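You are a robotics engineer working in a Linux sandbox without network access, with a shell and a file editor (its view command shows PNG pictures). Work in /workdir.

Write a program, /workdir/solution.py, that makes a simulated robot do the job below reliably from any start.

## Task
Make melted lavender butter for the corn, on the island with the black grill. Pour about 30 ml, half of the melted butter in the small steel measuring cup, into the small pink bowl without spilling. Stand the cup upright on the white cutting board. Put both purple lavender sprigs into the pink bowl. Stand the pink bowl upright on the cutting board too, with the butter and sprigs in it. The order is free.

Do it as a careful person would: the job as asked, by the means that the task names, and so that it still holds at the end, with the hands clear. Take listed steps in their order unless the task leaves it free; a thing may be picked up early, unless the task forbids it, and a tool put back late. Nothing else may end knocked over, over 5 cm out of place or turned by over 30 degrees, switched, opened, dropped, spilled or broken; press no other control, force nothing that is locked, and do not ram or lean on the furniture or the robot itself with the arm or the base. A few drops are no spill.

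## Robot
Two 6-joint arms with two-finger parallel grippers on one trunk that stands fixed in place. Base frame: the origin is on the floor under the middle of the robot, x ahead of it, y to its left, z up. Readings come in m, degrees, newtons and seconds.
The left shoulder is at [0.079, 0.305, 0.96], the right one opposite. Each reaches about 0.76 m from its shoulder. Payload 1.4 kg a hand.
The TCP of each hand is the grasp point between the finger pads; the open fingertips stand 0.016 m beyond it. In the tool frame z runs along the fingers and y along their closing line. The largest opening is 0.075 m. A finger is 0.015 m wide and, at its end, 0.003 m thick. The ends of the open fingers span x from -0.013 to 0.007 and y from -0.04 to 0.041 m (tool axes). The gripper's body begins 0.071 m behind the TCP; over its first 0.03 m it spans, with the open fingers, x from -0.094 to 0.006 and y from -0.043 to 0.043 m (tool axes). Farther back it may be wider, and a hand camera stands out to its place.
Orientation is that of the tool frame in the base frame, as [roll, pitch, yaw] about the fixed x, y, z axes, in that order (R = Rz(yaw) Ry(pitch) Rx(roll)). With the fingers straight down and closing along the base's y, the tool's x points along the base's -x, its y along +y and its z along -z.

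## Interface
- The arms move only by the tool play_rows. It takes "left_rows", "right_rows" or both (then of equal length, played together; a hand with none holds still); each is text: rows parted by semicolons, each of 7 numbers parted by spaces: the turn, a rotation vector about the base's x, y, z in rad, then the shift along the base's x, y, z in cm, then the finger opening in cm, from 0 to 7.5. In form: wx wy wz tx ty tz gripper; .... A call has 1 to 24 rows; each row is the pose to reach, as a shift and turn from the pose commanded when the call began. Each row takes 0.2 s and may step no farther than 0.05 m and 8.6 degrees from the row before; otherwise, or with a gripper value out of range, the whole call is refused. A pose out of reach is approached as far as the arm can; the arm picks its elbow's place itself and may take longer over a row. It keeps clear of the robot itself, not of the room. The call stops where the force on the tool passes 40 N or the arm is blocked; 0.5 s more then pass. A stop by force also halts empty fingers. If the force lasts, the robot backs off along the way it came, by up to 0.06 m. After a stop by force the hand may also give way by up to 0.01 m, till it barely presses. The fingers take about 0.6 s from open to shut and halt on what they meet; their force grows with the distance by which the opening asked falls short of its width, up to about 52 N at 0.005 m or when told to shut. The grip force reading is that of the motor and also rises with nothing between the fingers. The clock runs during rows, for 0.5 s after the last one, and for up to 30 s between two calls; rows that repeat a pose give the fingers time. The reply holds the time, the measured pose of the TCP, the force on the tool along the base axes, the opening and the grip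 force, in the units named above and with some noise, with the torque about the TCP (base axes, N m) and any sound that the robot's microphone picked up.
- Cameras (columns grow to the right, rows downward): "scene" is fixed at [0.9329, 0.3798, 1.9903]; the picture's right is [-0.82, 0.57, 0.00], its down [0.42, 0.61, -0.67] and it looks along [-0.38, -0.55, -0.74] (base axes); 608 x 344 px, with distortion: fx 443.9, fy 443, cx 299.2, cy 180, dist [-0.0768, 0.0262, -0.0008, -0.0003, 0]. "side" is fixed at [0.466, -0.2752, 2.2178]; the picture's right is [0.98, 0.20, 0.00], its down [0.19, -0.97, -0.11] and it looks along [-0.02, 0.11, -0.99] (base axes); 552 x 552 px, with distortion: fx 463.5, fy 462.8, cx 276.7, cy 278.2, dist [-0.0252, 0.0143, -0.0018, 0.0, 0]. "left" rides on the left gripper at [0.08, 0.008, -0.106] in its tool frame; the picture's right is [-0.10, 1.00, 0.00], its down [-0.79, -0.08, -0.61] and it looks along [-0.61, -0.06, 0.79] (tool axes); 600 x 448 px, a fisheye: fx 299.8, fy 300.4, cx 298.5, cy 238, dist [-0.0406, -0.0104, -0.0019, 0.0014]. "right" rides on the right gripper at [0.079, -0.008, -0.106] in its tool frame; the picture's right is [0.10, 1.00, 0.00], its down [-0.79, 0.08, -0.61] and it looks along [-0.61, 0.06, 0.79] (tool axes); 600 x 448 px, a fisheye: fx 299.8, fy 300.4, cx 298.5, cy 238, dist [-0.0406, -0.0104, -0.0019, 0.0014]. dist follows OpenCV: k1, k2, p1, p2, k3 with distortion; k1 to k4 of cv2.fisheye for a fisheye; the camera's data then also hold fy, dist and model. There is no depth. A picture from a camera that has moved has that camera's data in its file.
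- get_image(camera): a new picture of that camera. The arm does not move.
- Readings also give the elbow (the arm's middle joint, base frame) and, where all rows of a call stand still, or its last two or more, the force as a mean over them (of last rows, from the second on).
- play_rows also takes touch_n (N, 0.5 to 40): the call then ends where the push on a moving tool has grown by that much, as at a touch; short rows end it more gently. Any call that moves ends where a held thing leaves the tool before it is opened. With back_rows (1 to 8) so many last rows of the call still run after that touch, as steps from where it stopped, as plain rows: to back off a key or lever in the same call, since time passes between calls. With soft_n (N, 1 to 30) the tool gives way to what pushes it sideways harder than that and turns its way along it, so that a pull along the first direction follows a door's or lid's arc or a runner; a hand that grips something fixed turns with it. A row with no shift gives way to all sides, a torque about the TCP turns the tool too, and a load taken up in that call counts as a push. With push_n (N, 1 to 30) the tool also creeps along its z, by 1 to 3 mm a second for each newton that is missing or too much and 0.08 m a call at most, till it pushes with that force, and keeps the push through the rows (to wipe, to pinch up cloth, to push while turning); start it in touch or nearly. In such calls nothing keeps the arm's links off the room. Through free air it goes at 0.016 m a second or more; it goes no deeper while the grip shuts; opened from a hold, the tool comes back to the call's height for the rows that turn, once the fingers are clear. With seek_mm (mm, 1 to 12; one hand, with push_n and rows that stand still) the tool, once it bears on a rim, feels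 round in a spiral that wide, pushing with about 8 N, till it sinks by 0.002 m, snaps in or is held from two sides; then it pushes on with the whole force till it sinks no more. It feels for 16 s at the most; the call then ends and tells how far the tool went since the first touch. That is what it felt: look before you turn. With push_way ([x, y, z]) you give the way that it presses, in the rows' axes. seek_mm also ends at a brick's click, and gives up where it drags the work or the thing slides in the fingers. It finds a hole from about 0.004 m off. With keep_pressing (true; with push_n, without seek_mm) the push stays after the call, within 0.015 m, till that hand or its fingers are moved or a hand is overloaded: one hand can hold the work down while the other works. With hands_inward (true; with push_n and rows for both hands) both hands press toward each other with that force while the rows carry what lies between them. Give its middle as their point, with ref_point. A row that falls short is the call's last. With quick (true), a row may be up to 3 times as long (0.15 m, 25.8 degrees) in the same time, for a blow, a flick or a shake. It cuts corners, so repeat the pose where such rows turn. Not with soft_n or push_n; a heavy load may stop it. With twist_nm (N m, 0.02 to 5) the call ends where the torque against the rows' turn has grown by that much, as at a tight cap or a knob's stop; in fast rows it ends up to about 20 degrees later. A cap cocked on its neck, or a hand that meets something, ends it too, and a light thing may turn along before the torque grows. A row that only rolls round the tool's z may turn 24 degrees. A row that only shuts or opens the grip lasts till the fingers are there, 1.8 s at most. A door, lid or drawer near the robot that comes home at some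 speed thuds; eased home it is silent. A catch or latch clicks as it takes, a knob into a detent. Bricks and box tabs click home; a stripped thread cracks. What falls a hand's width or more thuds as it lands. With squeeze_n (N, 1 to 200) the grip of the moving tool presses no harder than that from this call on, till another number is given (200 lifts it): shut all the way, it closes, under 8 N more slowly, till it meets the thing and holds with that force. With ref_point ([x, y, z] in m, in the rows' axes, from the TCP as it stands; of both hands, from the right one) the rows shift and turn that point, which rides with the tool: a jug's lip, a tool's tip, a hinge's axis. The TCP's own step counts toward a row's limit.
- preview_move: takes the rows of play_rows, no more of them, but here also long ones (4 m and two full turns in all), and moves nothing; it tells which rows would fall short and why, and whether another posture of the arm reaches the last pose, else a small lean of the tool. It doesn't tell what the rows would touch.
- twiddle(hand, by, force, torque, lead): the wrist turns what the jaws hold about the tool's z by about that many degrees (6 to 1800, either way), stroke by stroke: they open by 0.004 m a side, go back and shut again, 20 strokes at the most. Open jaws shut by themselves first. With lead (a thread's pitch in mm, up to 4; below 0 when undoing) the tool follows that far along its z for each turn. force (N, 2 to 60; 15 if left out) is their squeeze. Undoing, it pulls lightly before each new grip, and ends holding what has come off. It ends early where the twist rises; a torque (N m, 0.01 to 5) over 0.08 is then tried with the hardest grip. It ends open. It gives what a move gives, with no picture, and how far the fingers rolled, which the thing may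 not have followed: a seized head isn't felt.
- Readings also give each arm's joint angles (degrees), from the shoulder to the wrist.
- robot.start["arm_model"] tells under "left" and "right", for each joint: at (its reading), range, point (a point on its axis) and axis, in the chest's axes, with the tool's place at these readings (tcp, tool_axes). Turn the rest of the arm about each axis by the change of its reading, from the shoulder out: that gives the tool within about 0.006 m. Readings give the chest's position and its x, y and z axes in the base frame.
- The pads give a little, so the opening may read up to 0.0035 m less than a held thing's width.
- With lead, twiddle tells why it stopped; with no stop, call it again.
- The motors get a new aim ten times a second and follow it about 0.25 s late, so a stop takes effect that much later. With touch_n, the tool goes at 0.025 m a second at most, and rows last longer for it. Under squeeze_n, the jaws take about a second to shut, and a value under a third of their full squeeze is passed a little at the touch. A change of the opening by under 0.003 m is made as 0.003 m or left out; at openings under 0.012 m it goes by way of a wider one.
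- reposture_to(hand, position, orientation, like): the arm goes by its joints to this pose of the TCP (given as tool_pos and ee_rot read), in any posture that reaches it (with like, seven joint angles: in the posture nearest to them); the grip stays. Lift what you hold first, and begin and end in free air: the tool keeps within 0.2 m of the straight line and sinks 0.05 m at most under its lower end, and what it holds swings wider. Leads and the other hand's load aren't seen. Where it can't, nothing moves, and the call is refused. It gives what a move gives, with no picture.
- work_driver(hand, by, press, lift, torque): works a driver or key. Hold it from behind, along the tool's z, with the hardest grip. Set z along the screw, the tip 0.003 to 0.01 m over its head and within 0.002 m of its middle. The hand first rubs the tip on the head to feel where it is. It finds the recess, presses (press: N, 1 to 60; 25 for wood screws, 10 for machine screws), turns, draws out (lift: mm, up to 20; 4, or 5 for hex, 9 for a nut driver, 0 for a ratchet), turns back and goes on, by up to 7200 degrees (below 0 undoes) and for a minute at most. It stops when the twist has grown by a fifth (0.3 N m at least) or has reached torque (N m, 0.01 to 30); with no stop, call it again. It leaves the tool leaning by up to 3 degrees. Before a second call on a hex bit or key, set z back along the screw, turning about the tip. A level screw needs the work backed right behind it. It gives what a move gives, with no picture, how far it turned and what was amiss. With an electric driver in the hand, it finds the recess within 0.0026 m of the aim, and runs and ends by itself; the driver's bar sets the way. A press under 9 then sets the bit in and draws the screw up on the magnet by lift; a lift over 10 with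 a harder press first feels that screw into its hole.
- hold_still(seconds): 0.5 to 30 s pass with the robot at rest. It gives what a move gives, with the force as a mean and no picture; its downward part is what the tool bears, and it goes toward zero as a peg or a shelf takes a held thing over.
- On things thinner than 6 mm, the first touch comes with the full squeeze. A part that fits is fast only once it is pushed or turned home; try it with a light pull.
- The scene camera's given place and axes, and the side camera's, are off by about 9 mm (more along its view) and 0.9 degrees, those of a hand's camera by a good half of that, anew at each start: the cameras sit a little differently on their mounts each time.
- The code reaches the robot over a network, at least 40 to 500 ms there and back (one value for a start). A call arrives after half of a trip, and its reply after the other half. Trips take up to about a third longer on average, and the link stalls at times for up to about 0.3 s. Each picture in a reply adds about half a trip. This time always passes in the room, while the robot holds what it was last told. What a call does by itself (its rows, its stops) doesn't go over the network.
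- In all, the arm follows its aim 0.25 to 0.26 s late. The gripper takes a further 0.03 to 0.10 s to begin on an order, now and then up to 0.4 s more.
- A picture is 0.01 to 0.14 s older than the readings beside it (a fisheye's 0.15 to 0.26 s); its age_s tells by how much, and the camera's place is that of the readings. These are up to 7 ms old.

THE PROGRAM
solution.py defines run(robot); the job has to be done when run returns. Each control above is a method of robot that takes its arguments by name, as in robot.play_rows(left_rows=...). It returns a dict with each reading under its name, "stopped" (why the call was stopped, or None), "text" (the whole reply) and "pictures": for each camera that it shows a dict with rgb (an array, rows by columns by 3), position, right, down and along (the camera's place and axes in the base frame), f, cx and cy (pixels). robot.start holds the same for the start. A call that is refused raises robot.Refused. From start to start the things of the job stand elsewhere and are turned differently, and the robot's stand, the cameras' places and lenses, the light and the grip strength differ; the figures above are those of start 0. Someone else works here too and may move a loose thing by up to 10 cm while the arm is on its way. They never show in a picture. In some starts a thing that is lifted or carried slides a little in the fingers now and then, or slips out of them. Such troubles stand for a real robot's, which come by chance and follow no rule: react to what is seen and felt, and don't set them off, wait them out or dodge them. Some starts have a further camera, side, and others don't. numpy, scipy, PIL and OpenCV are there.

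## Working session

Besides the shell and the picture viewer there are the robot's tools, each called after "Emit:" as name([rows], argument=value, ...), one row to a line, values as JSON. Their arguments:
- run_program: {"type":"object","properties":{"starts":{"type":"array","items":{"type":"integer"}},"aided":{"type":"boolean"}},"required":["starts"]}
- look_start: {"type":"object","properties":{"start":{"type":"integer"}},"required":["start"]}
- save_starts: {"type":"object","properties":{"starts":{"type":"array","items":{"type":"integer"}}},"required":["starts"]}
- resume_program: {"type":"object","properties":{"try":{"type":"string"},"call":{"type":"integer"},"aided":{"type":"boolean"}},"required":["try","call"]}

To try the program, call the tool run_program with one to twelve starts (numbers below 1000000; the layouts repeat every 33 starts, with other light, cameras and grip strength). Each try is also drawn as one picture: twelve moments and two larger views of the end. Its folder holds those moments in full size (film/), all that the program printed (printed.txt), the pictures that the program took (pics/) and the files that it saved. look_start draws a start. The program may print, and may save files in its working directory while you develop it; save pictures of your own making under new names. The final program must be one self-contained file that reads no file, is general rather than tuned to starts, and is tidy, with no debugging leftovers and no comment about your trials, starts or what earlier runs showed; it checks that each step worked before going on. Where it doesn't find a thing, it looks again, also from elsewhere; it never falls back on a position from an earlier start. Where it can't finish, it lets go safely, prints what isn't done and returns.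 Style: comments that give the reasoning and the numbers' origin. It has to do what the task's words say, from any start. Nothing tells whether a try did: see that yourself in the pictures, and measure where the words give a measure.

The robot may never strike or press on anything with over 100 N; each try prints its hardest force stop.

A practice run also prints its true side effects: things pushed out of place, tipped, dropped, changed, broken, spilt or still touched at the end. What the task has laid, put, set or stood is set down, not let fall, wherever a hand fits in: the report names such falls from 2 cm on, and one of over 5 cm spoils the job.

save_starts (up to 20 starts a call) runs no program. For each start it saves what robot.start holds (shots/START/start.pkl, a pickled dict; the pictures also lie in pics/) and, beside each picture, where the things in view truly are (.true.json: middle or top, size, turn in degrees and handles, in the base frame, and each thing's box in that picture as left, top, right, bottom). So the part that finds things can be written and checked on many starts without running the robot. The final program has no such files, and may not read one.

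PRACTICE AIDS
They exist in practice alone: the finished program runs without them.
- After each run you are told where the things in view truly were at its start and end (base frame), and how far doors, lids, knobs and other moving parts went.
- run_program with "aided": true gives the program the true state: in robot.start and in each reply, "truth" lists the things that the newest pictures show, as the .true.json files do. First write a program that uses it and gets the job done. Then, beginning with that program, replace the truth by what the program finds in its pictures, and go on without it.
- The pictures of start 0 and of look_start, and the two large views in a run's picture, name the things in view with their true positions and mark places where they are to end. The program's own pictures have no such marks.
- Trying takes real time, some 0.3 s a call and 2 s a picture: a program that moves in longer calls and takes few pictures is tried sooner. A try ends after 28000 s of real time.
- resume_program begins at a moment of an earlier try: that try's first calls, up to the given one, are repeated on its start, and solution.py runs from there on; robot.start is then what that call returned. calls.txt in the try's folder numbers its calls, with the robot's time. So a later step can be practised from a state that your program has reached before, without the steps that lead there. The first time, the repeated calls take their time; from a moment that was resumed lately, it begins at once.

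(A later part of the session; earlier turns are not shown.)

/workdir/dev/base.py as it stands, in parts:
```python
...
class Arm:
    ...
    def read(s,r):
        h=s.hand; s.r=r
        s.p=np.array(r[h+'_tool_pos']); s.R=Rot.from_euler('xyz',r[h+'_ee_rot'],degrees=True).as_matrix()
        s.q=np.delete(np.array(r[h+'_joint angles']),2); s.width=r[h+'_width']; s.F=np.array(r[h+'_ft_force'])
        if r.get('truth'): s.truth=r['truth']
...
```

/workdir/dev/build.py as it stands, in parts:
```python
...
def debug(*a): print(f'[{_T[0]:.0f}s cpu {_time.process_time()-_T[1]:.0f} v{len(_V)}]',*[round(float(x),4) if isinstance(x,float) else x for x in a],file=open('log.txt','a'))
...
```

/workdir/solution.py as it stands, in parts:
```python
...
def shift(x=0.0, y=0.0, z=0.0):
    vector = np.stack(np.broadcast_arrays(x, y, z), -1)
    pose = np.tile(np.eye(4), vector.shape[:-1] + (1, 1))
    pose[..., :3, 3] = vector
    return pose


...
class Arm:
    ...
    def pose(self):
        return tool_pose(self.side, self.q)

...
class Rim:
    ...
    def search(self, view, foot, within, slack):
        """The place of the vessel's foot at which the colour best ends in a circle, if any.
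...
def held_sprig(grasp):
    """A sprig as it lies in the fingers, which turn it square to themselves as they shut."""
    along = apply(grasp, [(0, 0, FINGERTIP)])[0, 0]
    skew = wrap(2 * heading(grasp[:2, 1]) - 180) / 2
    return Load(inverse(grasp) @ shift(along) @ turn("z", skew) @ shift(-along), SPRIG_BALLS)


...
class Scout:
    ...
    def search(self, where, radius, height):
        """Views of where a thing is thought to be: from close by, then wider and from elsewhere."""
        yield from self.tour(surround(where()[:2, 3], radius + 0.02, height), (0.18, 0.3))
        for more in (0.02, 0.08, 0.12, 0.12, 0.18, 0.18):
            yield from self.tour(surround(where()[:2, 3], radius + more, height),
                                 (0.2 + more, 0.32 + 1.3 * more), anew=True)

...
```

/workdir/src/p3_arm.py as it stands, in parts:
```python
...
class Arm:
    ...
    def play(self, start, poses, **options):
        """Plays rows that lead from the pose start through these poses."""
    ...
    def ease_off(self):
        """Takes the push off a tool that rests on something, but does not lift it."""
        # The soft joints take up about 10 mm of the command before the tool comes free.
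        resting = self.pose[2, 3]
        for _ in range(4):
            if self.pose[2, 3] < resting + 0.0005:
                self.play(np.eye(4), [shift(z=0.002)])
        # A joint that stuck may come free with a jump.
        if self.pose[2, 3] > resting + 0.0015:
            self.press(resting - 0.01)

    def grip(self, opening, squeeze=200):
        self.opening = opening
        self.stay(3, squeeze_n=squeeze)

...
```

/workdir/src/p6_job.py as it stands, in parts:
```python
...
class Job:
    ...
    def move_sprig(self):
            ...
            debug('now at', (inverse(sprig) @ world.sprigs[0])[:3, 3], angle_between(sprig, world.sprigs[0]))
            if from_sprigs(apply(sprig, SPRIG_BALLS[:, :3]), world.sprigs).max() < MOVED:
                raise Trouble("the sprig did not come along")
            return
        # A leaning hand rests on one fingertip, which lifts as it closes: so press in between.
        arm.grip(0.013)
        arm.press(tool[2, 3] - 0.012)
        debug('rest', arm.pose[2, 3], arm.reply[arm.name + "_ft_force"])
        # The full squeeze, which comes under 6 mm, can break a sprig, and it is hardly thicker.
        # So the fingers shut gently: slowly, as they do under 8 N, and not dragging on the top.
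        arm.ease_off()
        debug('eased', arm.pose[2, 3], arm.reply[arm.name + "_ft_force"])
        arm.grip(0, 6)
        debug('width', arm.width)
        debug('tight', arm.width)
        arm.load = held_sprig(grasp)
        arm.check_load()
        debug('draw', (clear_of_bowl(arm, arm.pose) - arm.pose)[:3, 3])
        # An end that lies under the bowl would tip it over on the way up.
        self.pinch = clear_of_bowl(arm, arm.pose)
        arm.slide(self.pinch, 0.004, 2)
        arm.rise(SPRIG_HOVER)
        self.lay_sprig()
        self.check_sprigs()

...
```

Emit:
run_program(starts=[476,477,478,479,480,481,482,483,484,485,486,487])

```text
start 476: the program ran to its end; ended at 778 s after 496 calls; force stops 0; side effects: lavender sprig broken; picture: runs/134_start476/film.png
truly, at the start (base frame, m): measuring cup middle [0.475, -0.422, 0.946], turned -122.0 degrees; small bowl middle [0.476, -0.157, 0.957], turned -90.0 degrees; cutting board top [0.716, -0.402, 0.924], turned 90.0 degrees; lavender sprig middle [0.327, -0.228, 0.924], turned 14.0 degrees; pink bowl top [0.476, -0.157, 0.927], turned -90.0 degrees; lavender sprig middle [0.331, -0.184, 0.924], turned 1.0 degrees; teaspoon middle [0.325, -0.333, 0.928], turned -83.0 degrees; electric grill cord middle [0.449, 0.534, 0.93]; corn cob middle [0.428, 0.098, 1.077], turned -90.0 degrees; jar cap middle [0.525, -0.609, 1.032], turned 117.0 degrees; lavender jar middle [0.525, -0.609, 0.976], turned 117.0 degrees; corn cob middle [0.504, 0.126, 1.076], turned 90.0 degrees; dish towel middle [0.449, -0.704, 0.938], its own corners [[0.524, -0.667, 0.934], [0.523, -0.738, 0.927], [0.542, -0.737, 0.939], [0.554, -0.69, 0.926]], 20% lying open; chicken thigh middle [0.603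, 0.218, 1.066]; grill plate middle [0.542, 0.128, 1.048], turned 90.0 degrees; electric grill middle [0.542, 0.128, 0.98], turned 90.0 degrees
truly, at the end (base frame, m): measuring cup middle [0.475, -0.422, 0.946], turned -122.0 degrees; small bowl middle [0.476, -0.157, 0.957], turned -90.0 degrees; cutting board top [0.716, -0.402, 0.924], turned 90.0 degrees; lavender sprig middle [0.32, -0.227, 0.924], turned 13.0 degrees; pink bowl top [0.476, -0.157, 0.927], turned -90.0 degrees; lavender sprig middle [0.357, -0.157, 0.924], turned 9.0 degrees; teaspoon middle [0.325, -0.333, 0.928], turned -83.0 degrees; electric grill cord middle [0.449, 0.534, 0.93]; corn cob middle [0.428, 0.098, 1.077], turned -90.0 degrees; corn cob middle [0.504, 0.126, 1.076], turned 90.0 degrees; chicken thigh middle [0.603, 0.218, 1.066]; grill plate middle [0.542, 0.128, 1.048], turned 90.0 degrees; electric grill middle [0.542, 0.128, 0.98], turned 90.0 degrees; electric grill plug middle [0.4, 0.733, 1.015], turned 0.0 degrees; chicken drumstick middle [0.579, 0.046, 1.066]; tongs middle [0.647, 0.435, 0.935], turned -170.0 degrees

start 477: the program ran to its end; ended at 663 s after 369 calls; force stops 0; side effects: lavender sprig broken; lavender sprig broken; picture: runs/134_start477/film.png
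truly, at the start (base frame, m): measuring cup middle [0.421, -0.478, 0.946], turned 87.0 degrees; small bowl middle [0.484, -0.292, 0.957], turned 90.0 degrees; cutting board top [0.716, -0.502, 0.924], turned 90.0 degrees; lavender sprig middle [0.324, -0.209, 0.924], turned 17.0 degrees; pink bowl top [0.484, -0.292, 0.927], turned 90.0 degrees; lavender sprig middle [0.363, -0.26, 0.924], turned -180.0 degrees; teaspoon middle [0.325, -0.433, 0.928], turned -83.0 degrees; electric grill cord middle [0.449, 0.434, 0.93]; corn cob middle [0.428, -0.002, 1.077], turned -90.0 degrees; electric grill plug middle [0.4, 0.633, 1.015], turned 0.0 degrees; corn cob middle [0.504, 0.026, 1.076], turned 90.0 degrees; chicken thigh middle [0.603, 0.118, 1.066]; tongs middle [0.647, 0.335, 0.935], turned -170.0 degrees; grill plate middle [0.542, 0.028, 1.048], turned 90.0 degrees; jar cap middle [0.525, -0.709, 1.032], turned 117.0 degrees; electric grill middle [0.542, 0.028, 0.98], turned 90.0 degrees
truly, at the end (base frame, m): measuring cup middle [0.421, -0.478, 0.946], turned 87.0 degrees; small bowl middle [0.484, -0.292, 0.957], turned 90.0 degrees; cutting board top [0.716, -0.502, 0.924], turned 90.0 degrees; lavender sprig middle [0.36, -0.196, 0.924], turned 14.0 degrees; pink bowl top [0.484, -0.292, 0.927], turned 90.0 degrees; lavender sprig middle [0.399, -0.26, 0.924], turned 179.0 degrees; teaspoon middle [0.325, -0.433, 0.928], turned -83.0 degrees; electric grill cord middle [0.449, 0.434, 0.93]; corn cob middle [0.428, -0.002, 1.077], turned -90.0 degrees; chicken drumstick middle [0.579, -0.054, 1.066]; corn cob middle [0.504, 0.026, 1.076], turned 90.0 degrees; electric grill plug middle [0.4, 0.633, 1.015], turned 0.0 degrees; grill plate middle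 [0.542, 0.028, 1.048], turned 90.0 degrees; chicken thigh middle [0.603, 0.118, 1.066]; electric grill middle [0.542, 0.028, 0.98], turned 90.0 degrees; chicken thigh middle [0.652, -0.059, 1.065]

start 478: the program ran to its end; ended at 304 s after 160 calls; force stops 0; side effects: lavender sprig broken; picture: runs/134_start478/film.png
truly, at the start (base frame, m): measuring cup middle [0.467, -0.573, 0.946], turned 5.0 degrees; small bowl middle [0.484, -0.392, 0.957], turned 90.0 degrees; cutting board top [0.716, -0.602, 0.924], turned 90.0 degrees; lavender sprig middle [0.327, -0.305, 0.924], turned -180.0 degrees; pink bowl top [0.484, -0.392, 0.927], turned 90.0 degrees; lavender sprig middle [0.435, -0.283, 0.924], turned 179.0 degrees; teaspoon middle [0.325, -0.533, 0.928], turned -83.0 degrees; electric grill cord middle [0.449, 0.334, 0.93]; electric grill plug middle [0.4, 0.533, 1.015], turned 0.0 degrees; oil ramekin middle [0.55, 0.5, 0.943], turned 90.0 degrees; tongs middle [0.647, 0.235, 0.935], turned -170.0 degrees; corn cob middle [0.428, -0.102, 1.077], turned -90.0 degrees; chicken thigh middle [0.603, 0.018, 1.066]; corn cob middle [0.504, -0.074, 1.076], turned 90.0 degrees; grill plate middle [0.542, -0.072, 1.048], turned 90.0 degrees
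truly, at the end (base frame, m): measuring cup middle [0.467, -0.573, 0.946], turned 5.0 degrees; small bowl middle [0.484, -0.392, 0.957], turned 90.0 degrees; cutting board top [0.716, -0.602, 0.924], turned 90.0 degrees; lavender sprig middle [0.341, -0.309, 0.925], turned -180.0 degrees; pink bowl top [0.484, -0.392, 0.927], turned 90.0 degrees; lavender sprig middle [0.435, -0.283, 0.924], turned 179.0 degrees; electric grill cord middle [0.449, 0.334, 0.93]; corn cob middle [0.428, -0.102, 1.077], turned -90.0 degrees; chicken drumstick middle [0.579, -0.154, 1.066]; corn cob middle [0.504, -0.074, 1.076], turned 90.0 degrees; electric grill plug middle [0.4, 0.533, 1.015], turned 0.0 degrees; grill plate middle [0.542, -0.072, 1.048], turned 90.0 degrees; teaspoon middle [0.325, -0.533, 0.928], turned -83.0 degrees; electric grill middle [0.542, -0.072, 0.98], turned 90.0 degrees; chicken thigh middle [0.652, -0.159, 1.065]; oil ramekin middle [0.55, 0.5, 0.943], turned 90.0 degrees

start 479: the program ran to its end; ended at 290 s after 164 calls; force stops 0; side effects: lavender sprig broken; lavender sprig broken; picture: runs/134_start479/film.png
truly, at the start (base frame, m): measuring cup middle [0.459, -0.428, 0.946], turned 36.0 degrees; small bowl middle [0.484, -0.242, 0.957], turned 90.0 degrees; cutting board top [0.716, -0.452, 0.924], turned 90.0 degrees; lavender sprig middle [0.319, -0.183, 0.924], turned 43.0 degrees; pink bowl top [0.484, -0.242, 0.927], turned 90.0 degrees; lavender sprig middle [0.34, -0.254, 0.924], turned 180.0 degrees; teaspoon middle [0.325, -0.383, 0.928], turned -83.0 degrees; electric grill cord middle [0.449, 0.484, 0.93]; corn cob middle [0.428, 0.048, 1.077], turned -90.0 degrees; corn cob middle [0.504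, 0.076, 1.076], turned 90.0 degrees; grill plate middle [0.542, 0.078, 1.048], turned 90.0 degrees; chicken thigh middle [0.603, 0.168, 1.066]; electric grill middle [0.542, 0.078, 0.98], turned 90.0 degrees; jar cap middle [0.525, -0.659, 1.032], turned 117.0 degrees; lavender jar middle [0.525, -0.659, 0.976], turned 117.0 degrees; tongs middle [0.647, 0.385, 0.935], turned -170.0 degrees
truly, at the end (base frame, m): measuring cup middle [0.459, -0.428, 0.946], turned 36.0 degrees; small bowl middle [0.484, -0.242, 0.957], turned 90.0 degrees; cutting board top [0.716, -0.452, 0.924], turned 90.0 degrees; lavender sprig middle [0.404, -0.175, 0.925], turned 32.0 degrees; pink bowl top [0.484, -0.242, 0.927], turned 90.0 degrees; lavender sprig middle [0.342, -0.256, 0.924], turned 176.0 degrees; teaspoon middle [0.325, -0.383, 0.928], turned -83.0 degrees; electric grill cord middle [0.449, 0.484, 0.93]; corn cob middle [0.428, 0.048, 1.077], turned -90.0 degrees; chicken drumstick middle [0.579, -0.004, 1.066]; corn cob middle [0.504, 0.076, 1.076], turned 90.0 degrees; grill plate middle [0.542, 0.078, 1.048], turned 90.0 degrees; chicken thigh middle [0.603, 0.168, 1.066]; electric grill middle [0.542, 0.078, 0.98], turned 90.0 degrees; chicken thigh middle [0.652, -0.009, 1.065]; tongs middle [0.647, 0.385, 0.935], turned -170.0 degrees

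start 480: the program ran to its end; ended at 299 s after 154 calls; force stops 0; side effects: lavender sprig broken; picture: runs/134_start480/film.png
truly, at the start (base frame, m): measuring cup middle [0.452, 0.533, 0.946], turned 85.0 degrees; small bowl middle [0.484, 0.708, 0.957], turned 90.0 degrees; cutting board top [0.716, 0.498, 0.924], turned 90.0 degrees; lavender sprig middle [0.341, 0.683, 0.924], turned 161.0 degrees; pink bowl top [0.484, 0.708, 0.927], turned 90.0 degrees; lavender sprig middle [0.347, 0.773, 0.924], turned 130.0 degrees; teaspoon middle [0.325, 0.567, 0.928], turned -83.0 degrees; jar cap middle [0.525, 0.291, 1.032], turned 117.0 degrees; lavender jar middle [0.525, 0.291, 0.976], turned 117.0 degrees; dish towel middle [0.449, 0.196, 0.938], its own corners [[0.524, 0.233, 0.934], [0.523, 0.162, 0.927], [0.542, 0.163, 0.939], [0.554, 0.21, 0.926]], 20% lying open
truly, at the end (base frame, m): measuring cup middle [0.452, 0.533, 0.946], turned 85.0 degrees; small bowl middle [0.484, 0.708, 0.957], turned 90.0 degrees; cutting board top [0.716, 0.498, 0.924], turned 90.0 degrees; lavender sprig middle [0.344, 0.677, 0.923], turned 163.0 degrees; pink bowl top [0.484, 0.708, 0.927], turned 90.0 degrees; lavender sprig middle [0.347, 0.773, 0.924], turned 130.0 degrees; teaspoon middle [0.325, 0.567, 0.928], turned -83.0 degrees; corn cob middle [0.428, 0.998, 1.077], turned -90.0 degrees; chicken drumstick middle [0.579, 0.946, 1.066]; corn cob middle [0.504, 1.026, 1.076], turned 90.0 degrees; grill plate middle [0.542, 1.028, 1.048], turned 90.0 degrees; chicken thigh middle [0.652, 0.941, 1.065]; electric grill middle [0.542, 1.028, 0.98], turned 90.0 degrees; cutting board middle [0.716, 0.498, 0.922], turned 89.0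 degrees; lavender jar middle [0.525, 0.291, 0.976], turned 117.0 degrees; jar cap middle [0.525, 0.291, 1.032], turned 117.0 degrees

start 481: the program ran to its end; ended at 599 s after 343 calls; force stops 0; side effects: lavender sprig broken; picture: runs/134_start481/film.png
truly, at the start (base frame, m): measuring cup middle [0.454, -0.366, 0.946], turned 147.0 degrees; small bowl middle [0.486, -0.159, 0.957], turned -89.0 degrees; cutting board top [0.716, -0.402, 0.924], turned 90.0 degrees; lavender sprig middle [0.337, -0.095, 0.924], turned -8.0 degrees; pink bowl top [0.486, -0.159, 0.927], turned -89.0 degrees; lavender sprig middle [0.349, -0.189, 0.924], turned -41.0 degrees; teaspoon middle [0.325, -0.333, 0.928], turned -83.0 degrees; electric grill cord middle [0.449, 0.534, 0.93]; corn cob middle [0.428, 0.098, 1.077], turned -90.0 degrees; jar cap middle [0.525, -0.609, 1.032], turned 117.0 degrees; lavender jar middle [0.525, -0.609, 0.976], turned 117.0 degrees; dish towel middle [0.449, -0.704, 0.938], its own corners [[0.524, -0.667, 0.934], [0.523, -0.738, 0.927], [0.542, -0.737, 0.939], [0.554, -0.69, 0.926]], 20% lying open; corn cob middle [0.504, 0.126, 1.076], turned 90.0 degrees; chicken thigh middle [0.603, 0.218, 1.066]; grill plate middle [0.542, 0.128, 1.048], turned 90.0 degrees; electric grill plug middle [0.4, 0.733, 1.015], turned 0.0 degrees
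truly, at the end (base frame, m): measuring cup middle [0.454, -0.366, 0.946], turned 147.0 degrees; small bowl middle [0.486, -0.159, 0.957], turned -89.0 degrees; cutting board top [0.716, -0.402, 0.924], turned 90.0 degrees; lavender sprig middle [0.343, -0.094, 0.924], turned -11.0 degrees; pink bowl top [0.486, -0.159, 0.927], turned -89.0 degrees; lavender sprig middle [0.345, -0.188, 0.924], turned -43.0 degrees; teaspoon middle [0.325, -0.333, 0.928], turned -83.0 degrees; electric grill cord middle [0.449, 0.534, 0.93]; corn cob middle [0.428, 0.098, 1.077], turned -90.0 degrees; chicken drumstick middle [0.579, 0.046, 1.066]; corn cob middle [0.504, 0.126, 1.076], turned 90.0 degrees; chicken thigh middle [0.603, 0.218, 1.066]; grill plate middle [0.542, 0.128, 1.048], turned 90.0 degrees; electric grill plug middle [0.4, 0.733, 1.015], turned 0.0 degrees; electric grill middle [0.542, 0.128, 0.98], turned 90.0 degrees; tongs middle [0.647, 0.435, 0.935], turned -170.0 degrees

start 482: the program ran to its end; ended at 547 s after 274 calls; force stops 0; side effects: none; picture: runs/134_start482/film.png
truly, at the start (base frame, m): measuring cup middle [0.433, 0.499, 0.946], turned -79.0 degrees; small bowl middle [0.484, 0.708, 0.957], turned 90.0 degrees; cutting board top [0.716, 0.498, 0.924], turned 90.0 degrees; lavender sprig middle [0.356, 0.817, 0.924], turned -171.0 degrees; pink bowl top [0.484, 0.708, 0.927], turned 90.0 degrees; lavender sprig middle [0.342, 0.731, 0.924], turned -20.0 degrees; teaspoon middle [0.325, 0.567, 0.928], turned -83.0 degrees; jar cap middle [0.525, 0.291, 1.032], turned 117.0 degrees; lavender jar middle [0.525, 0.291, 0.976], turned 117.0 degrees; dish towel middle [0.449, 0.196, 0.938], its own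 corners [[0.524, 0.233, 0.934], [0.523, 0.162, 0.927], [0.542, 0.163, 0.939], [0.554, 0.21, 0.926]], 20% lying open
truly, at the end (base frame, m): measuring cup middle [0.433, 0.499, 0.946], turned -79.0 degrees; small bowl middle [0.484, 0.708, 0.957], turned 90.0 degrees; cutting board top [0.716, 0.498, 0.924], turned 90.0 degrees; lavender sprig middle [0.356, 0.817, 0.924], turned -171.0 degrees; pink bowl top [0.484, 0.708, 0.927], turned 90.0 degrees; lavender sprig middle [0.356, 0.759, 0.923], turned -26.0 degrees; corn cob middle [0.428, 0.998, 1.077], turned -90.0 degrees; teaspoon middle [0.325, 0.567, 0.928], turned -83.0 degrees; corn cob middle [0.504, 1.026, 1.076], turned 90.0 degrees; chicken drumstick middle [0.579, 0.946, 1.066]; grill plate middle [0.542, 1.028, 1.048], turned 90.0 degrees; electric grill middle [0.542, 1.028, 0.98], turned 90.0 degrees; chicken thigh middle [0.652, 0.941, 1.065]; chicken drumstick middle [0.659, 1.052, 1.066]; chicken thigh middle [0.603, 1.118, 1.066]

start 483: the program ran to its end; ended at 488 s after 261 calls; force stops 0; side effects: lavender sprig broken; picture: runs/134_start483/film.png
truly, at the start (base frame, m): measuring cup middle [0.464, -0.463, 0.946], turned -163.0 degrees; small bowl middle [0.487, -0.149, 0.957], turned -177.0 degrees; cutting board top [0.716, -0.402, 0.924], turned 90.0 degrees; lavender sprig middle [0.331, -0.136, 0.924], turned -20.0 degrees; pink bowl top [0.487, -0.149, 0.927], turned -177.0 degrees; lavender sprig middle [0.394, -0.206, 0.924], turned 94.0 degrees; teaspoon middle [0.325, -0.333, 0.928], turned -83.0 degrees; electric grill cord middle [0.449, 0.534, 0.93]; corn cob middle [0.428, 0.098, 1.077], turned -90.0 degrees; jar cap middle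 [0.525, -0.609, 1.032], turned 117.0 degrees; lavender jar middle [0.525, -0.609, 0.976], turned 117.0 degrees; dish towel middle [0.449, -0.704, 0.938], its own corners [[0.524, -0.667, 0.934], [0.523, -0.738, 0.927], [0.542, -0.737, 0.939], [0.554, -0.69, 0.926]], 20% lying open; corn cob middle [0.504, 0.126, 1.076], turned 90.0 degrees; chicken thigh middle [0.603, 0.218, 1.066]; grill plate middle [0.542, 0.128, 1.048], turned 90.0 degrees; electric grill plug middle [0.4, 0.733, 1.015], turned 0.0 degrees
truly, at the end (base frame, m): measuring cup middle [0.464, -0.463, 0.946], turned -163.0 degrees; small bowl middle [0.487, -0.149, 0.957], turned -177.0 degrees; cutting board top [0.716, -0.402, 0.924], turned 90.0 degrees; lavender sprig middle [0.291, -0.13, 0.924], turned -37.0 degrees; pink bowl top [0.487, -0.149, 0.927], turned -177.0 degrees; lavender sprig middle [0.383, -0.202, 0.922], turned 87.0 degrees; teaspoon middle [0.325, -0.333, 0.928], turned -83.0 degrees; chicken drumstick middle [0.579, 0.046, 1.066]; corn cob middle [0.428, 0.098, 1.077], turned -90.0 degrees; corn cob middle [0.504, 0.126, 1.076], turned 90.0 degrees; chicken thigh middle [0.652, 0.041, 1.065]; grill plate middle [0.542, 0.128, 1.048], turned 90.0 degrees; electric grill middle [0.542, 0.128, 0.98], turned 90.0 degrees; electric grill plug middle [0.4, 0.733, 1.015], turned 0.0 degrees; cutting board middle [0.716, -0.402, 0.922], turned 89.0 degrees; electric grill cord middle [0.449, 0.534, 0.93]

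start 484: the program ran to its end; ended at 388 s after 246 calls; force stops 0; side effects: lavender sprig broken; picture: runs/134_start484/film.png
truly, at the start (base frame, m): measuring cup middle [0.461, -0.446, 0.946], turned 134.0 degrees; small bowl middle [0.484, -0.242, 0.957], turned 90.0 degrees; cutting board top [0.716, -0.452, 0.924], turned 90.0 degrees; lavender sprig middle [0.345, -0.171, 0.924], turned -163.0 degrees; pink bowl top [0.484, -0.242, 0.927], turned 90.0 degrees; lavender sprig middle [0.344, -0.257, 0.924], turned -153.0 degrees; teaspoon middle [0.325, -0.383, 0.928], turned -83.0 degrees; electric grill cord middle [0.449, 0.484, 0.93]; corn cob middle [0.428, 0.048, 1.077], turned -90.0 degrees; corn cob middle [0.504, 0.076, 1.076], turned 90.0 degrees; grill plate middle [0.542, 0.078, 1.048], turned 90.0 degrees; chicken thigh middle [0.603, 0.168, 1.066]; electric grill middle [0.542, 0.078, 0.98], turned 90.0 degrees; jar cap middle [0.525, -0.659, 1.032], turned 117.0 degrees; lavender jar middle [0.525, -0.659, 0.976], turned 117.0 degrees; dish towel middle [0.449, -0.754, 0.938], its own corners [[0.524, -0.717, 0.934], [0.523, -0.788, 0.927], [0.542, -0.787, 0.939], [0.554, -0.74, 0.926]], 20% lying open
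truly, at the end (base frame, m): measuring cup middle [0.461, -0.446, 0.946], turned 134.0 degrees; small bowl middle [0.484, -0.242, 0.957], turned 90.0 degrees; cutting board top [0.716, -0.452, 0.924], turned 90.0 degrees; lavender sprig middle [0.35, -0.17, 0.924], turned -164.0 degrees; pink bowl top [0.484, -0.242, 0.927], turned 90.0 degrees; lavender sprig middle [0.346, -0.257, 0.924], turned -156.0 degrees; teaspoon middle [0.325, -0.383, 0.928], turned -83.0 degrees; electric grill cord middle [0.449, 0.484, 0.93]; corn cob middle [0.428, 0.048, 1.077], turned -90.0 degrees; corn cob middle [0.504, 0.076, 1.076], turned 90.0 degrees; grill plate middle [0.542, 0.078, 1.048], turned 90.0 degrees; chicken thigh middle [0.603, 0.168, 1.066]; chicken drumstick middle [0.579, -0.004, 1.066]; electric grill middle [0.542, 0.078, 0.98], turned 90.0 degrees; tongs middle [0.647, 0.385, 0.935], turned -170.0 degrees; electric grill plug middle [0.4, 0.683, 1.015], turned 0.0 degrees

start 485: the program ran to its end; ended at 340 s after 180 calls; force stops 0; side effects: lavender sprig broken; picture: runs/134_start485/film.png
truly, at the start (base frame, m): measuring cup middle [0.437, -0.209, 0.946], turned -71.0 degrees; small bowl middle [0.484, 0.008, 0.957], turned 90.0 degrees; cutting board top [0.716, -0.202, 0.924], turned 90.0 degrees; lavender sprig middle [0.387, 0.104, 0.924], turned -178.0 degrees; pink bowl top [0.484, 0.008, 0.927], turned 90.0 degrees; lavender sprig middle [0.334, 0.023, 0.924], turned -170.0 degrees; dish towel middle [0.449, -0.504, 0.938], its own corners [[0.524, -0.467, 0.934], [0.523, -0.538, 0.927], [0.542, -0.537, 0.939], [0.554, -0.49, 0.926]], 20% lying open; corn cob middle [0.428, 0.298, 1.077], turned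 -90.0 degrees; jar cap middle [0.525, -0.409, 1.032], turned 117.0 degrees; lavender jar middle [0.525, -0.409, 0.976], turned 117.0 degrees; corn cob middle [0.504, 0.326, 1.076], turned 90.0 degrees; grill plate middle [0.542, 0.328, 1.048], turned 90.0 degrees; electric grill middle [0.542, 0.328, 0.98], turned 90.0 degrees; electric grill cord middle [0.449, 0.734, 0.93]; teaspoon middle [0.325, -0.133, 0.928], turned -83.0 degrees; chicken thigh middle [0.603, 0.418, 1.066]
truly, at the end (base frame, m): measuring cup middle [0.437, -0.209, 0.946], turned -71.0 degrees; small bowl middle [0.45, 0.053, 0.957], turned 90.0 degrees; cutting board top [0.716, -0.202, 0.924], turned 90.0 degrees; lavender sprig middle [0.387, 0.104, 0.924], turned -178.0 degrees; pink bowl top [0.45, 0.053, 0.927], turned 90.0 degrees; lavender sprig middle [0.345, 0.034, 0.924], turned -171.0 degrees; teaspoon middle [0.325, -0.133, 0.928], turned -83.0 degrees; corn cob middle [0.428, 0.298, 1.077], turned -90.0 degrees; chicken drumstick middle [0.579, 0.246, 1.066]; corn cob middle [0.504, 0.326, 1.076], turned 90.0 degrees; grill plate middle [0.542, 0.328, 1.048], turned 90.0 degrees; electric grill middle [0.542, 0.328, 0.98], turned 90.0 degrees; chicken thigh middle [0.652, 0.241, 1.065]; chicken drumstick middle [0.659, 0.352, 1.066]

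start 486: the program ran to its end; ended at 754 s after 494 calls; force stops 0; side effects: none; picture: runs/134_start486/film.png
truly, at the start (base frame, m): measuring cup middle [0.504, -0.39, 0.946], turned -75.0 degrees; small bowl middle [0.484, -0.192, 0.957], turned 90.0 degrees; cutting board top [0.716, -0.402, 0.924], turned 90.0 degrees; lavender sprig middle [0.339, -0.113, 0.924], turned 4.0 degrees; pink bowl top [0.484, -0.192, 0.927], turned 90.0 degrees; lavender sprig middle [0.336, -0.157, 0.924], turned 3.0 degrees; teaspoon middle [0.325, -0.333, 0.928], turned -83.0 degrees; electric grill cord middle [0.449, 0.534, 0.93]; corn cob middle [0.428, 0.098, 1.077], turned -90.0 degrees; jar cap middle [0.525, -0.609, 1.032], turned 117.0 degrees; lavender jar middle [0.525, -0.609, 0.976], turned 117.0 degrees; dish towel middle [0.449, -0.704, 0.938], its own corners [[0.524, -0.667, 0.934], [0.523, -0.738, 0.927], [0.542, -0.737, 0.939], [0.554, -0.69, 0.926]], 20% lying open; corn cob middle [0.504, 0.126, 1.076], turned 90.0 degrees; chicken thigh middle [0.603, 0.218, 1.066]; grill plate middle [0.542, 0.128, 1.048], turned 90.0 degrees; electric grill plug middle [0.4, 0.733, 1.015], turned 0.0 degrees
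truly, at the end (base frame, m): measuring cup middle [0.504, -0.39, 0.946], turned -75.0 degrees; small bowl middle [0.484, -0.192, 0.957], turned 90.0 degrees; cutting board top [0.716, -0.402, 0.924], turned 90.0 degrees; lavender sprig middle [0.345, -0.112, 0.924], turned 5.0 degrees; pink bowl top [0.484, -0.192, 0.927], turned 90.0 degrees; lavender sprig middle [0.342, -0.159, 0.924], turned 0.0 degrees; teaspoon middle [0.325, -0.333, 0.928], turned -83.0 degrees; corn cob middle [0.428, 0.098, 1.077], turned -90.0 degrees; electric grill cord middle [0.449, 0.534, 0.93]; corn cob middle [0.504, 0.126, 1.076], turned 90.0 degrees; chicken drumstick middle [0.579, 0.046, 1.066]; grill plate middle [0.542, 0.128, 1.048], turned 90.0 degrees; electric grill middle [0.542, 0.128, 0.98], turned 90.0 degrees; chicken thigh middle [0.652, 0.041, 1.065]; chicken thigh middle [0.603, 0.218, 1.066]; electric grill plug middle [0.4, 0.733, 1.015], turned 0.0 degrees

start 487: the program ran to its end; ended at 289 s after 166 calls; force stops 0; side effects: lavender sprig broken; lavender sprig broken; picture: runs/134_start487/film.png
truly, at the start (base frame, m): measuring cup middle [0.434, -0.393, 0.946], turned 92.0 degrees; small bowl middle [0.484, -0.192, 0.957], turned 90.0 degrees; cutting board top [0.716, -0.402, 0.924], turned 90.0 degrees; lavender sprig middle [0.329, -0.102, 0.924], turned 11.0 degrees; pink bowl top [0.484, -0.192, 0.927], turned 90.0 degrees; lavender sprig middle [0.334, -0.195, 0.924], turned 9.0 degrees; teaspoon middle [0.325, -0.333, 0.928], turned -83.0 degrees; electric grill cord middle [0.449, 0.534, 0.93]; corn cob middle [0.428, 0.098, 1.077], turned -90.0 degrees; jar cap middle [0.525, -0.609, 1.032], turned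 117.0 degrees; lavender jar middle [0.525, -0.609, 0.976], turned 117.0 degrees; corn cob middle [0.504, 0.126, 1.076], turned 90.0 degrees; dish towel middle [0.449, -0.704, 0.938], its own corners [[0.524, -0.667, 0.934], [0.523, -0.738, 0.927], [0.542, -0.737, 0.939], [0.554, -0.69, 0.926]], 20% lying open; chicken thigh middle [0.603, 0.218, 1.066]; grill plate middle [0.542, 0.128, 1.048], turned 90.0 degrees; electric grill plug middle [0.4, 0.733, 1.015], turned 0.0 degrees
truly, at the end (base frame, m): measuring cup middle [0.434, -0.393, 0.946], turned 92.0 degrees; small bowl middle [0.484, -0.192, 0.957], turned 90.0 degrees; cutting board top [0.716, -0.402, 0.924], turned 90.0 degrees; lavender sprig middle [0.337, -0.097, 0.924], turned 13.0 degrees; pink bowl top [0.484, -0.192, 0.927], turned 90.0 degrees; lavender sprig middle [0.336, -0.196, 0.924], turned 8.0 degrees; teaspoon middle [0.325, -0.333, 0.928], turned -83.0 degrees; electric grill cord middle [0.449, 0.534, 0.93]; corn cob middle [0.428, 0.098, 1.077], turned -90.0 degrees; corn cob middle [0.504, 0.126, 1.076], turned 90.0 degrees; chicken drumstick middle [0.579, 0.046, 1.066]; chicken thigh middle [0.603, 0.218, 1.066]; grill plate middle [0.542, 0.128, 1.048], turned 90.0 degrees; electric grill plug middle [0.4, 0.733, 1.015], turned 0.0 degrees; electric grill middle [0.542, 0.128, 0.98], turned 90.0 degrees; tongs middle [0.647, 0.435, 0.935], turned -170.0 degrees
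```

```bash
cd /workdir; cp solution.py dev/cycles_probe.py; cp dev/final_v12.py solution.py; cat > /tmp/c.py <<'E'
import glob,re,sys,numpy as np
from collections import defaultdict
T=defaultdict(list)
for f in sorted(sum((glob.glob(f'runs/{b}_*/log.txt') for b in sys.argv[1:]),[])):
    seq=defaultdict(list); pose={}; h=None
    for l in open(f):
        m=re.search(r'along skew pitch lean \[([^\]]*)\]',l)
        if m: h=[int(float(x)) for x in m.group(1).split()]
        if '] CYC' in l:
            n,k,v,w,fo,dt=l.split('CYC')[1].split(); seq[n].append((v,round(float(w)*1e4),float(fo),float(dt))); pose[n]=h
    for n,s in seq.items():
        print(f.split('start')[1][:3],n,pose[n][2:]," ".join(f"{v}{w}"+(f"!{fo:.0f}" if fo>35 else "") for v,w,fo,dt in s))
        last=62
        for v,w,fo,dt in s:
            if last>=50: T[v].append((last,w))
            if w>10: last=w
for v,r in sorted(T.items()):
    r=np.array(r); held=r[r[:,1]>10]
    print(v,len(r),'miss',np.sum(r[:,1]<=10),'thin',np.sum(held[:,1]<45),'mean d %.2f'%np.mean(held[:,1]-held[:,0]))
E
python3 /tmp/c.py 134
```

```text
476 0 [10, 0] B68 C68 A68 D68 B65 C60 D65 A65 B62 D65 A60 C65 C57 B57 D52 A52 C47 D47 A47 B44
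476 1 [10, 0] A44 D42 B44 C44 A44 D44 C44 B44 B44 D44 A44 C44 A44 B47 C44 D47 A44 C44 B47 D44
477 0 [40, 0] D57 C42 B36 A38 B40 C35 A34 D35 B36 C32
477 1 [30, 0] B62 D60 C62 A65 A59 D46 B0 C53 C0 A0 D52 B55 D55 B46 C48 A48 A46 B44 C43 D42
478 0 [30, -4] D50 A52 B52 C50 A41 B43 D35 C34 D34 B29
479 0 [20, 0] B55 C41 A36 D43 D43 B31
479 1 [40, 4] A60 C38 B41 D29
480 0 [-20, 4] B60 A60 C56 D42 D40 A36 C42 B32
480 1 [30, -4] A20
481 0 [30, -8] A60 C64 B52 D48 A48 C36 D32
481 1 [10, 0] B64 C64 A56 D64 D60 B92 A60 C52 D64 B60 C64 A60 C60 D60 B48 A40 B40 A36 D36 C40
482 0 [40, -8] D65 B65 C54 A54 D43 A0!42 B7 C0!42 A4 D0!41 B7 C0!37 A4 B0!42 C4 D0!42 B4 D0!42 C7 A0!42
483 0 [10, 0] D57 B63 C55 A57 D55 C43 B37 A35 B37 A32
483 1 [-20, 0] B65 A60 C60 D55 A55 D40 C35 B37 A30
484 0 [20, 0] A59 D59 B56 C59 D56 A42 C38 B38 C38 B35 A35 D32
484 1 [20, 0] B66 C59 D59 A56 B56 D32!57
485 0 [30, 0] B0 C60 A60 D55 A41 C34 D36 B38 A31
485 1 [40, 0] B29
486 0 [10, 0] B67 C70 D64 A58 C64 A58 D61 B64 C54 A58 B54 D54 B48 A45 C48 D45 A42 C42 B96 D42
486 1 [20, 0] A64 D64 B70 C61 A64 C54 D58 B51 A54 B45 C45 D45 B48 D42 C42 A38 A38 B38 C38 D38
487 0 [40, 0] D47 C43 B31
487 1 [20, 0] A55 B47 C47 D47 D43 C39 B39 A31
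A 33 miss 1 thin 5 mean d -5.22
B 31 miss 1 thin 1 mean d -1.73
C 29 miss 1 thin 4 mean d -4.46
D 34 miss 0 thin 5 mean d -4.91
```

```bash
cd /workdir; cp -r src dev/src_v12; python3 - <<'E'
p='src/p6_job.py'; s=open(p).read()
old=s[s.index("        # The full squeeze, which comes under 6 mm, can break a sprig"):s.index("        arm.load = held_sprig(grasp)\n")]
new='''        # A sprig is 6 mm wide and half as high. Caught too high it rolls on edge, and the full
        # squeeze, which comes under 6 mm, can then break it. So the fingertips are held down with
        # some newtons more, and shut slowly, as they do under 8 N.
        arm.play(np.eye(4), shift(z=np.array([-0.0025, -0.005])))
        debug('bear', arm.pose[2, 3], arm.reply[arm.name + "_ft_force"])
        arm.grip(0, 6)
        debug('width', arm.width)
        debug('force', arm.reply[arm.name + "_gripper_force"])
        arm.ease_off()
        debug('eased', arm.pose[2, 3], arm.width, arm.reply[arm.name + "_gripper_force"])
        # Their friction on the worktop may have halted them short of the sprig.
        if arm.width > 0.008:
            arm.grip(0, 6)
        debug('tight', arm.width)
'''
open(p,'w').write(s.replace(old,new))
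p='src/p3_arm.py'; s=open(p).read()
old='''        # The soft joints take up about 10 mm of the command before the tool comes free.
        resting = self.pose[2, 3]
        for _ in range(4):
'''
new='''        # The soft joints take up some 15 mm of the command before the tool comes free.
        resting = self.pose[2, 3]
        for _ in range(6):
'''
assert old in s; open(p,'w').write(s.replace(old,new))
E
grep -n "ease_off" src/*.py; python3 dev/build.py; python3 -c "import ast;ast.parse(open('solution.py').read())"; grep -n "^def shift" -A8 src/p1*.py
```

```text
src/p3_arm.py:233:    def ease_off(self):
src/p6_job.py:705:        arm.ease_off()
64:def shift(x=0.0, y=0.0, z=0.0):
65-    vector = np.stack(np.broadcast_arrays(x, y, z), -1)
66-    pose = np.tile(np.eye(4), vector.shape[:-1] + (1, 1))
67-    pose[..., :3, 3] = vector
68-    return pose
69-
70-
71-def make_pose(rotation, position):
72-    pose = np.eye(4)
```

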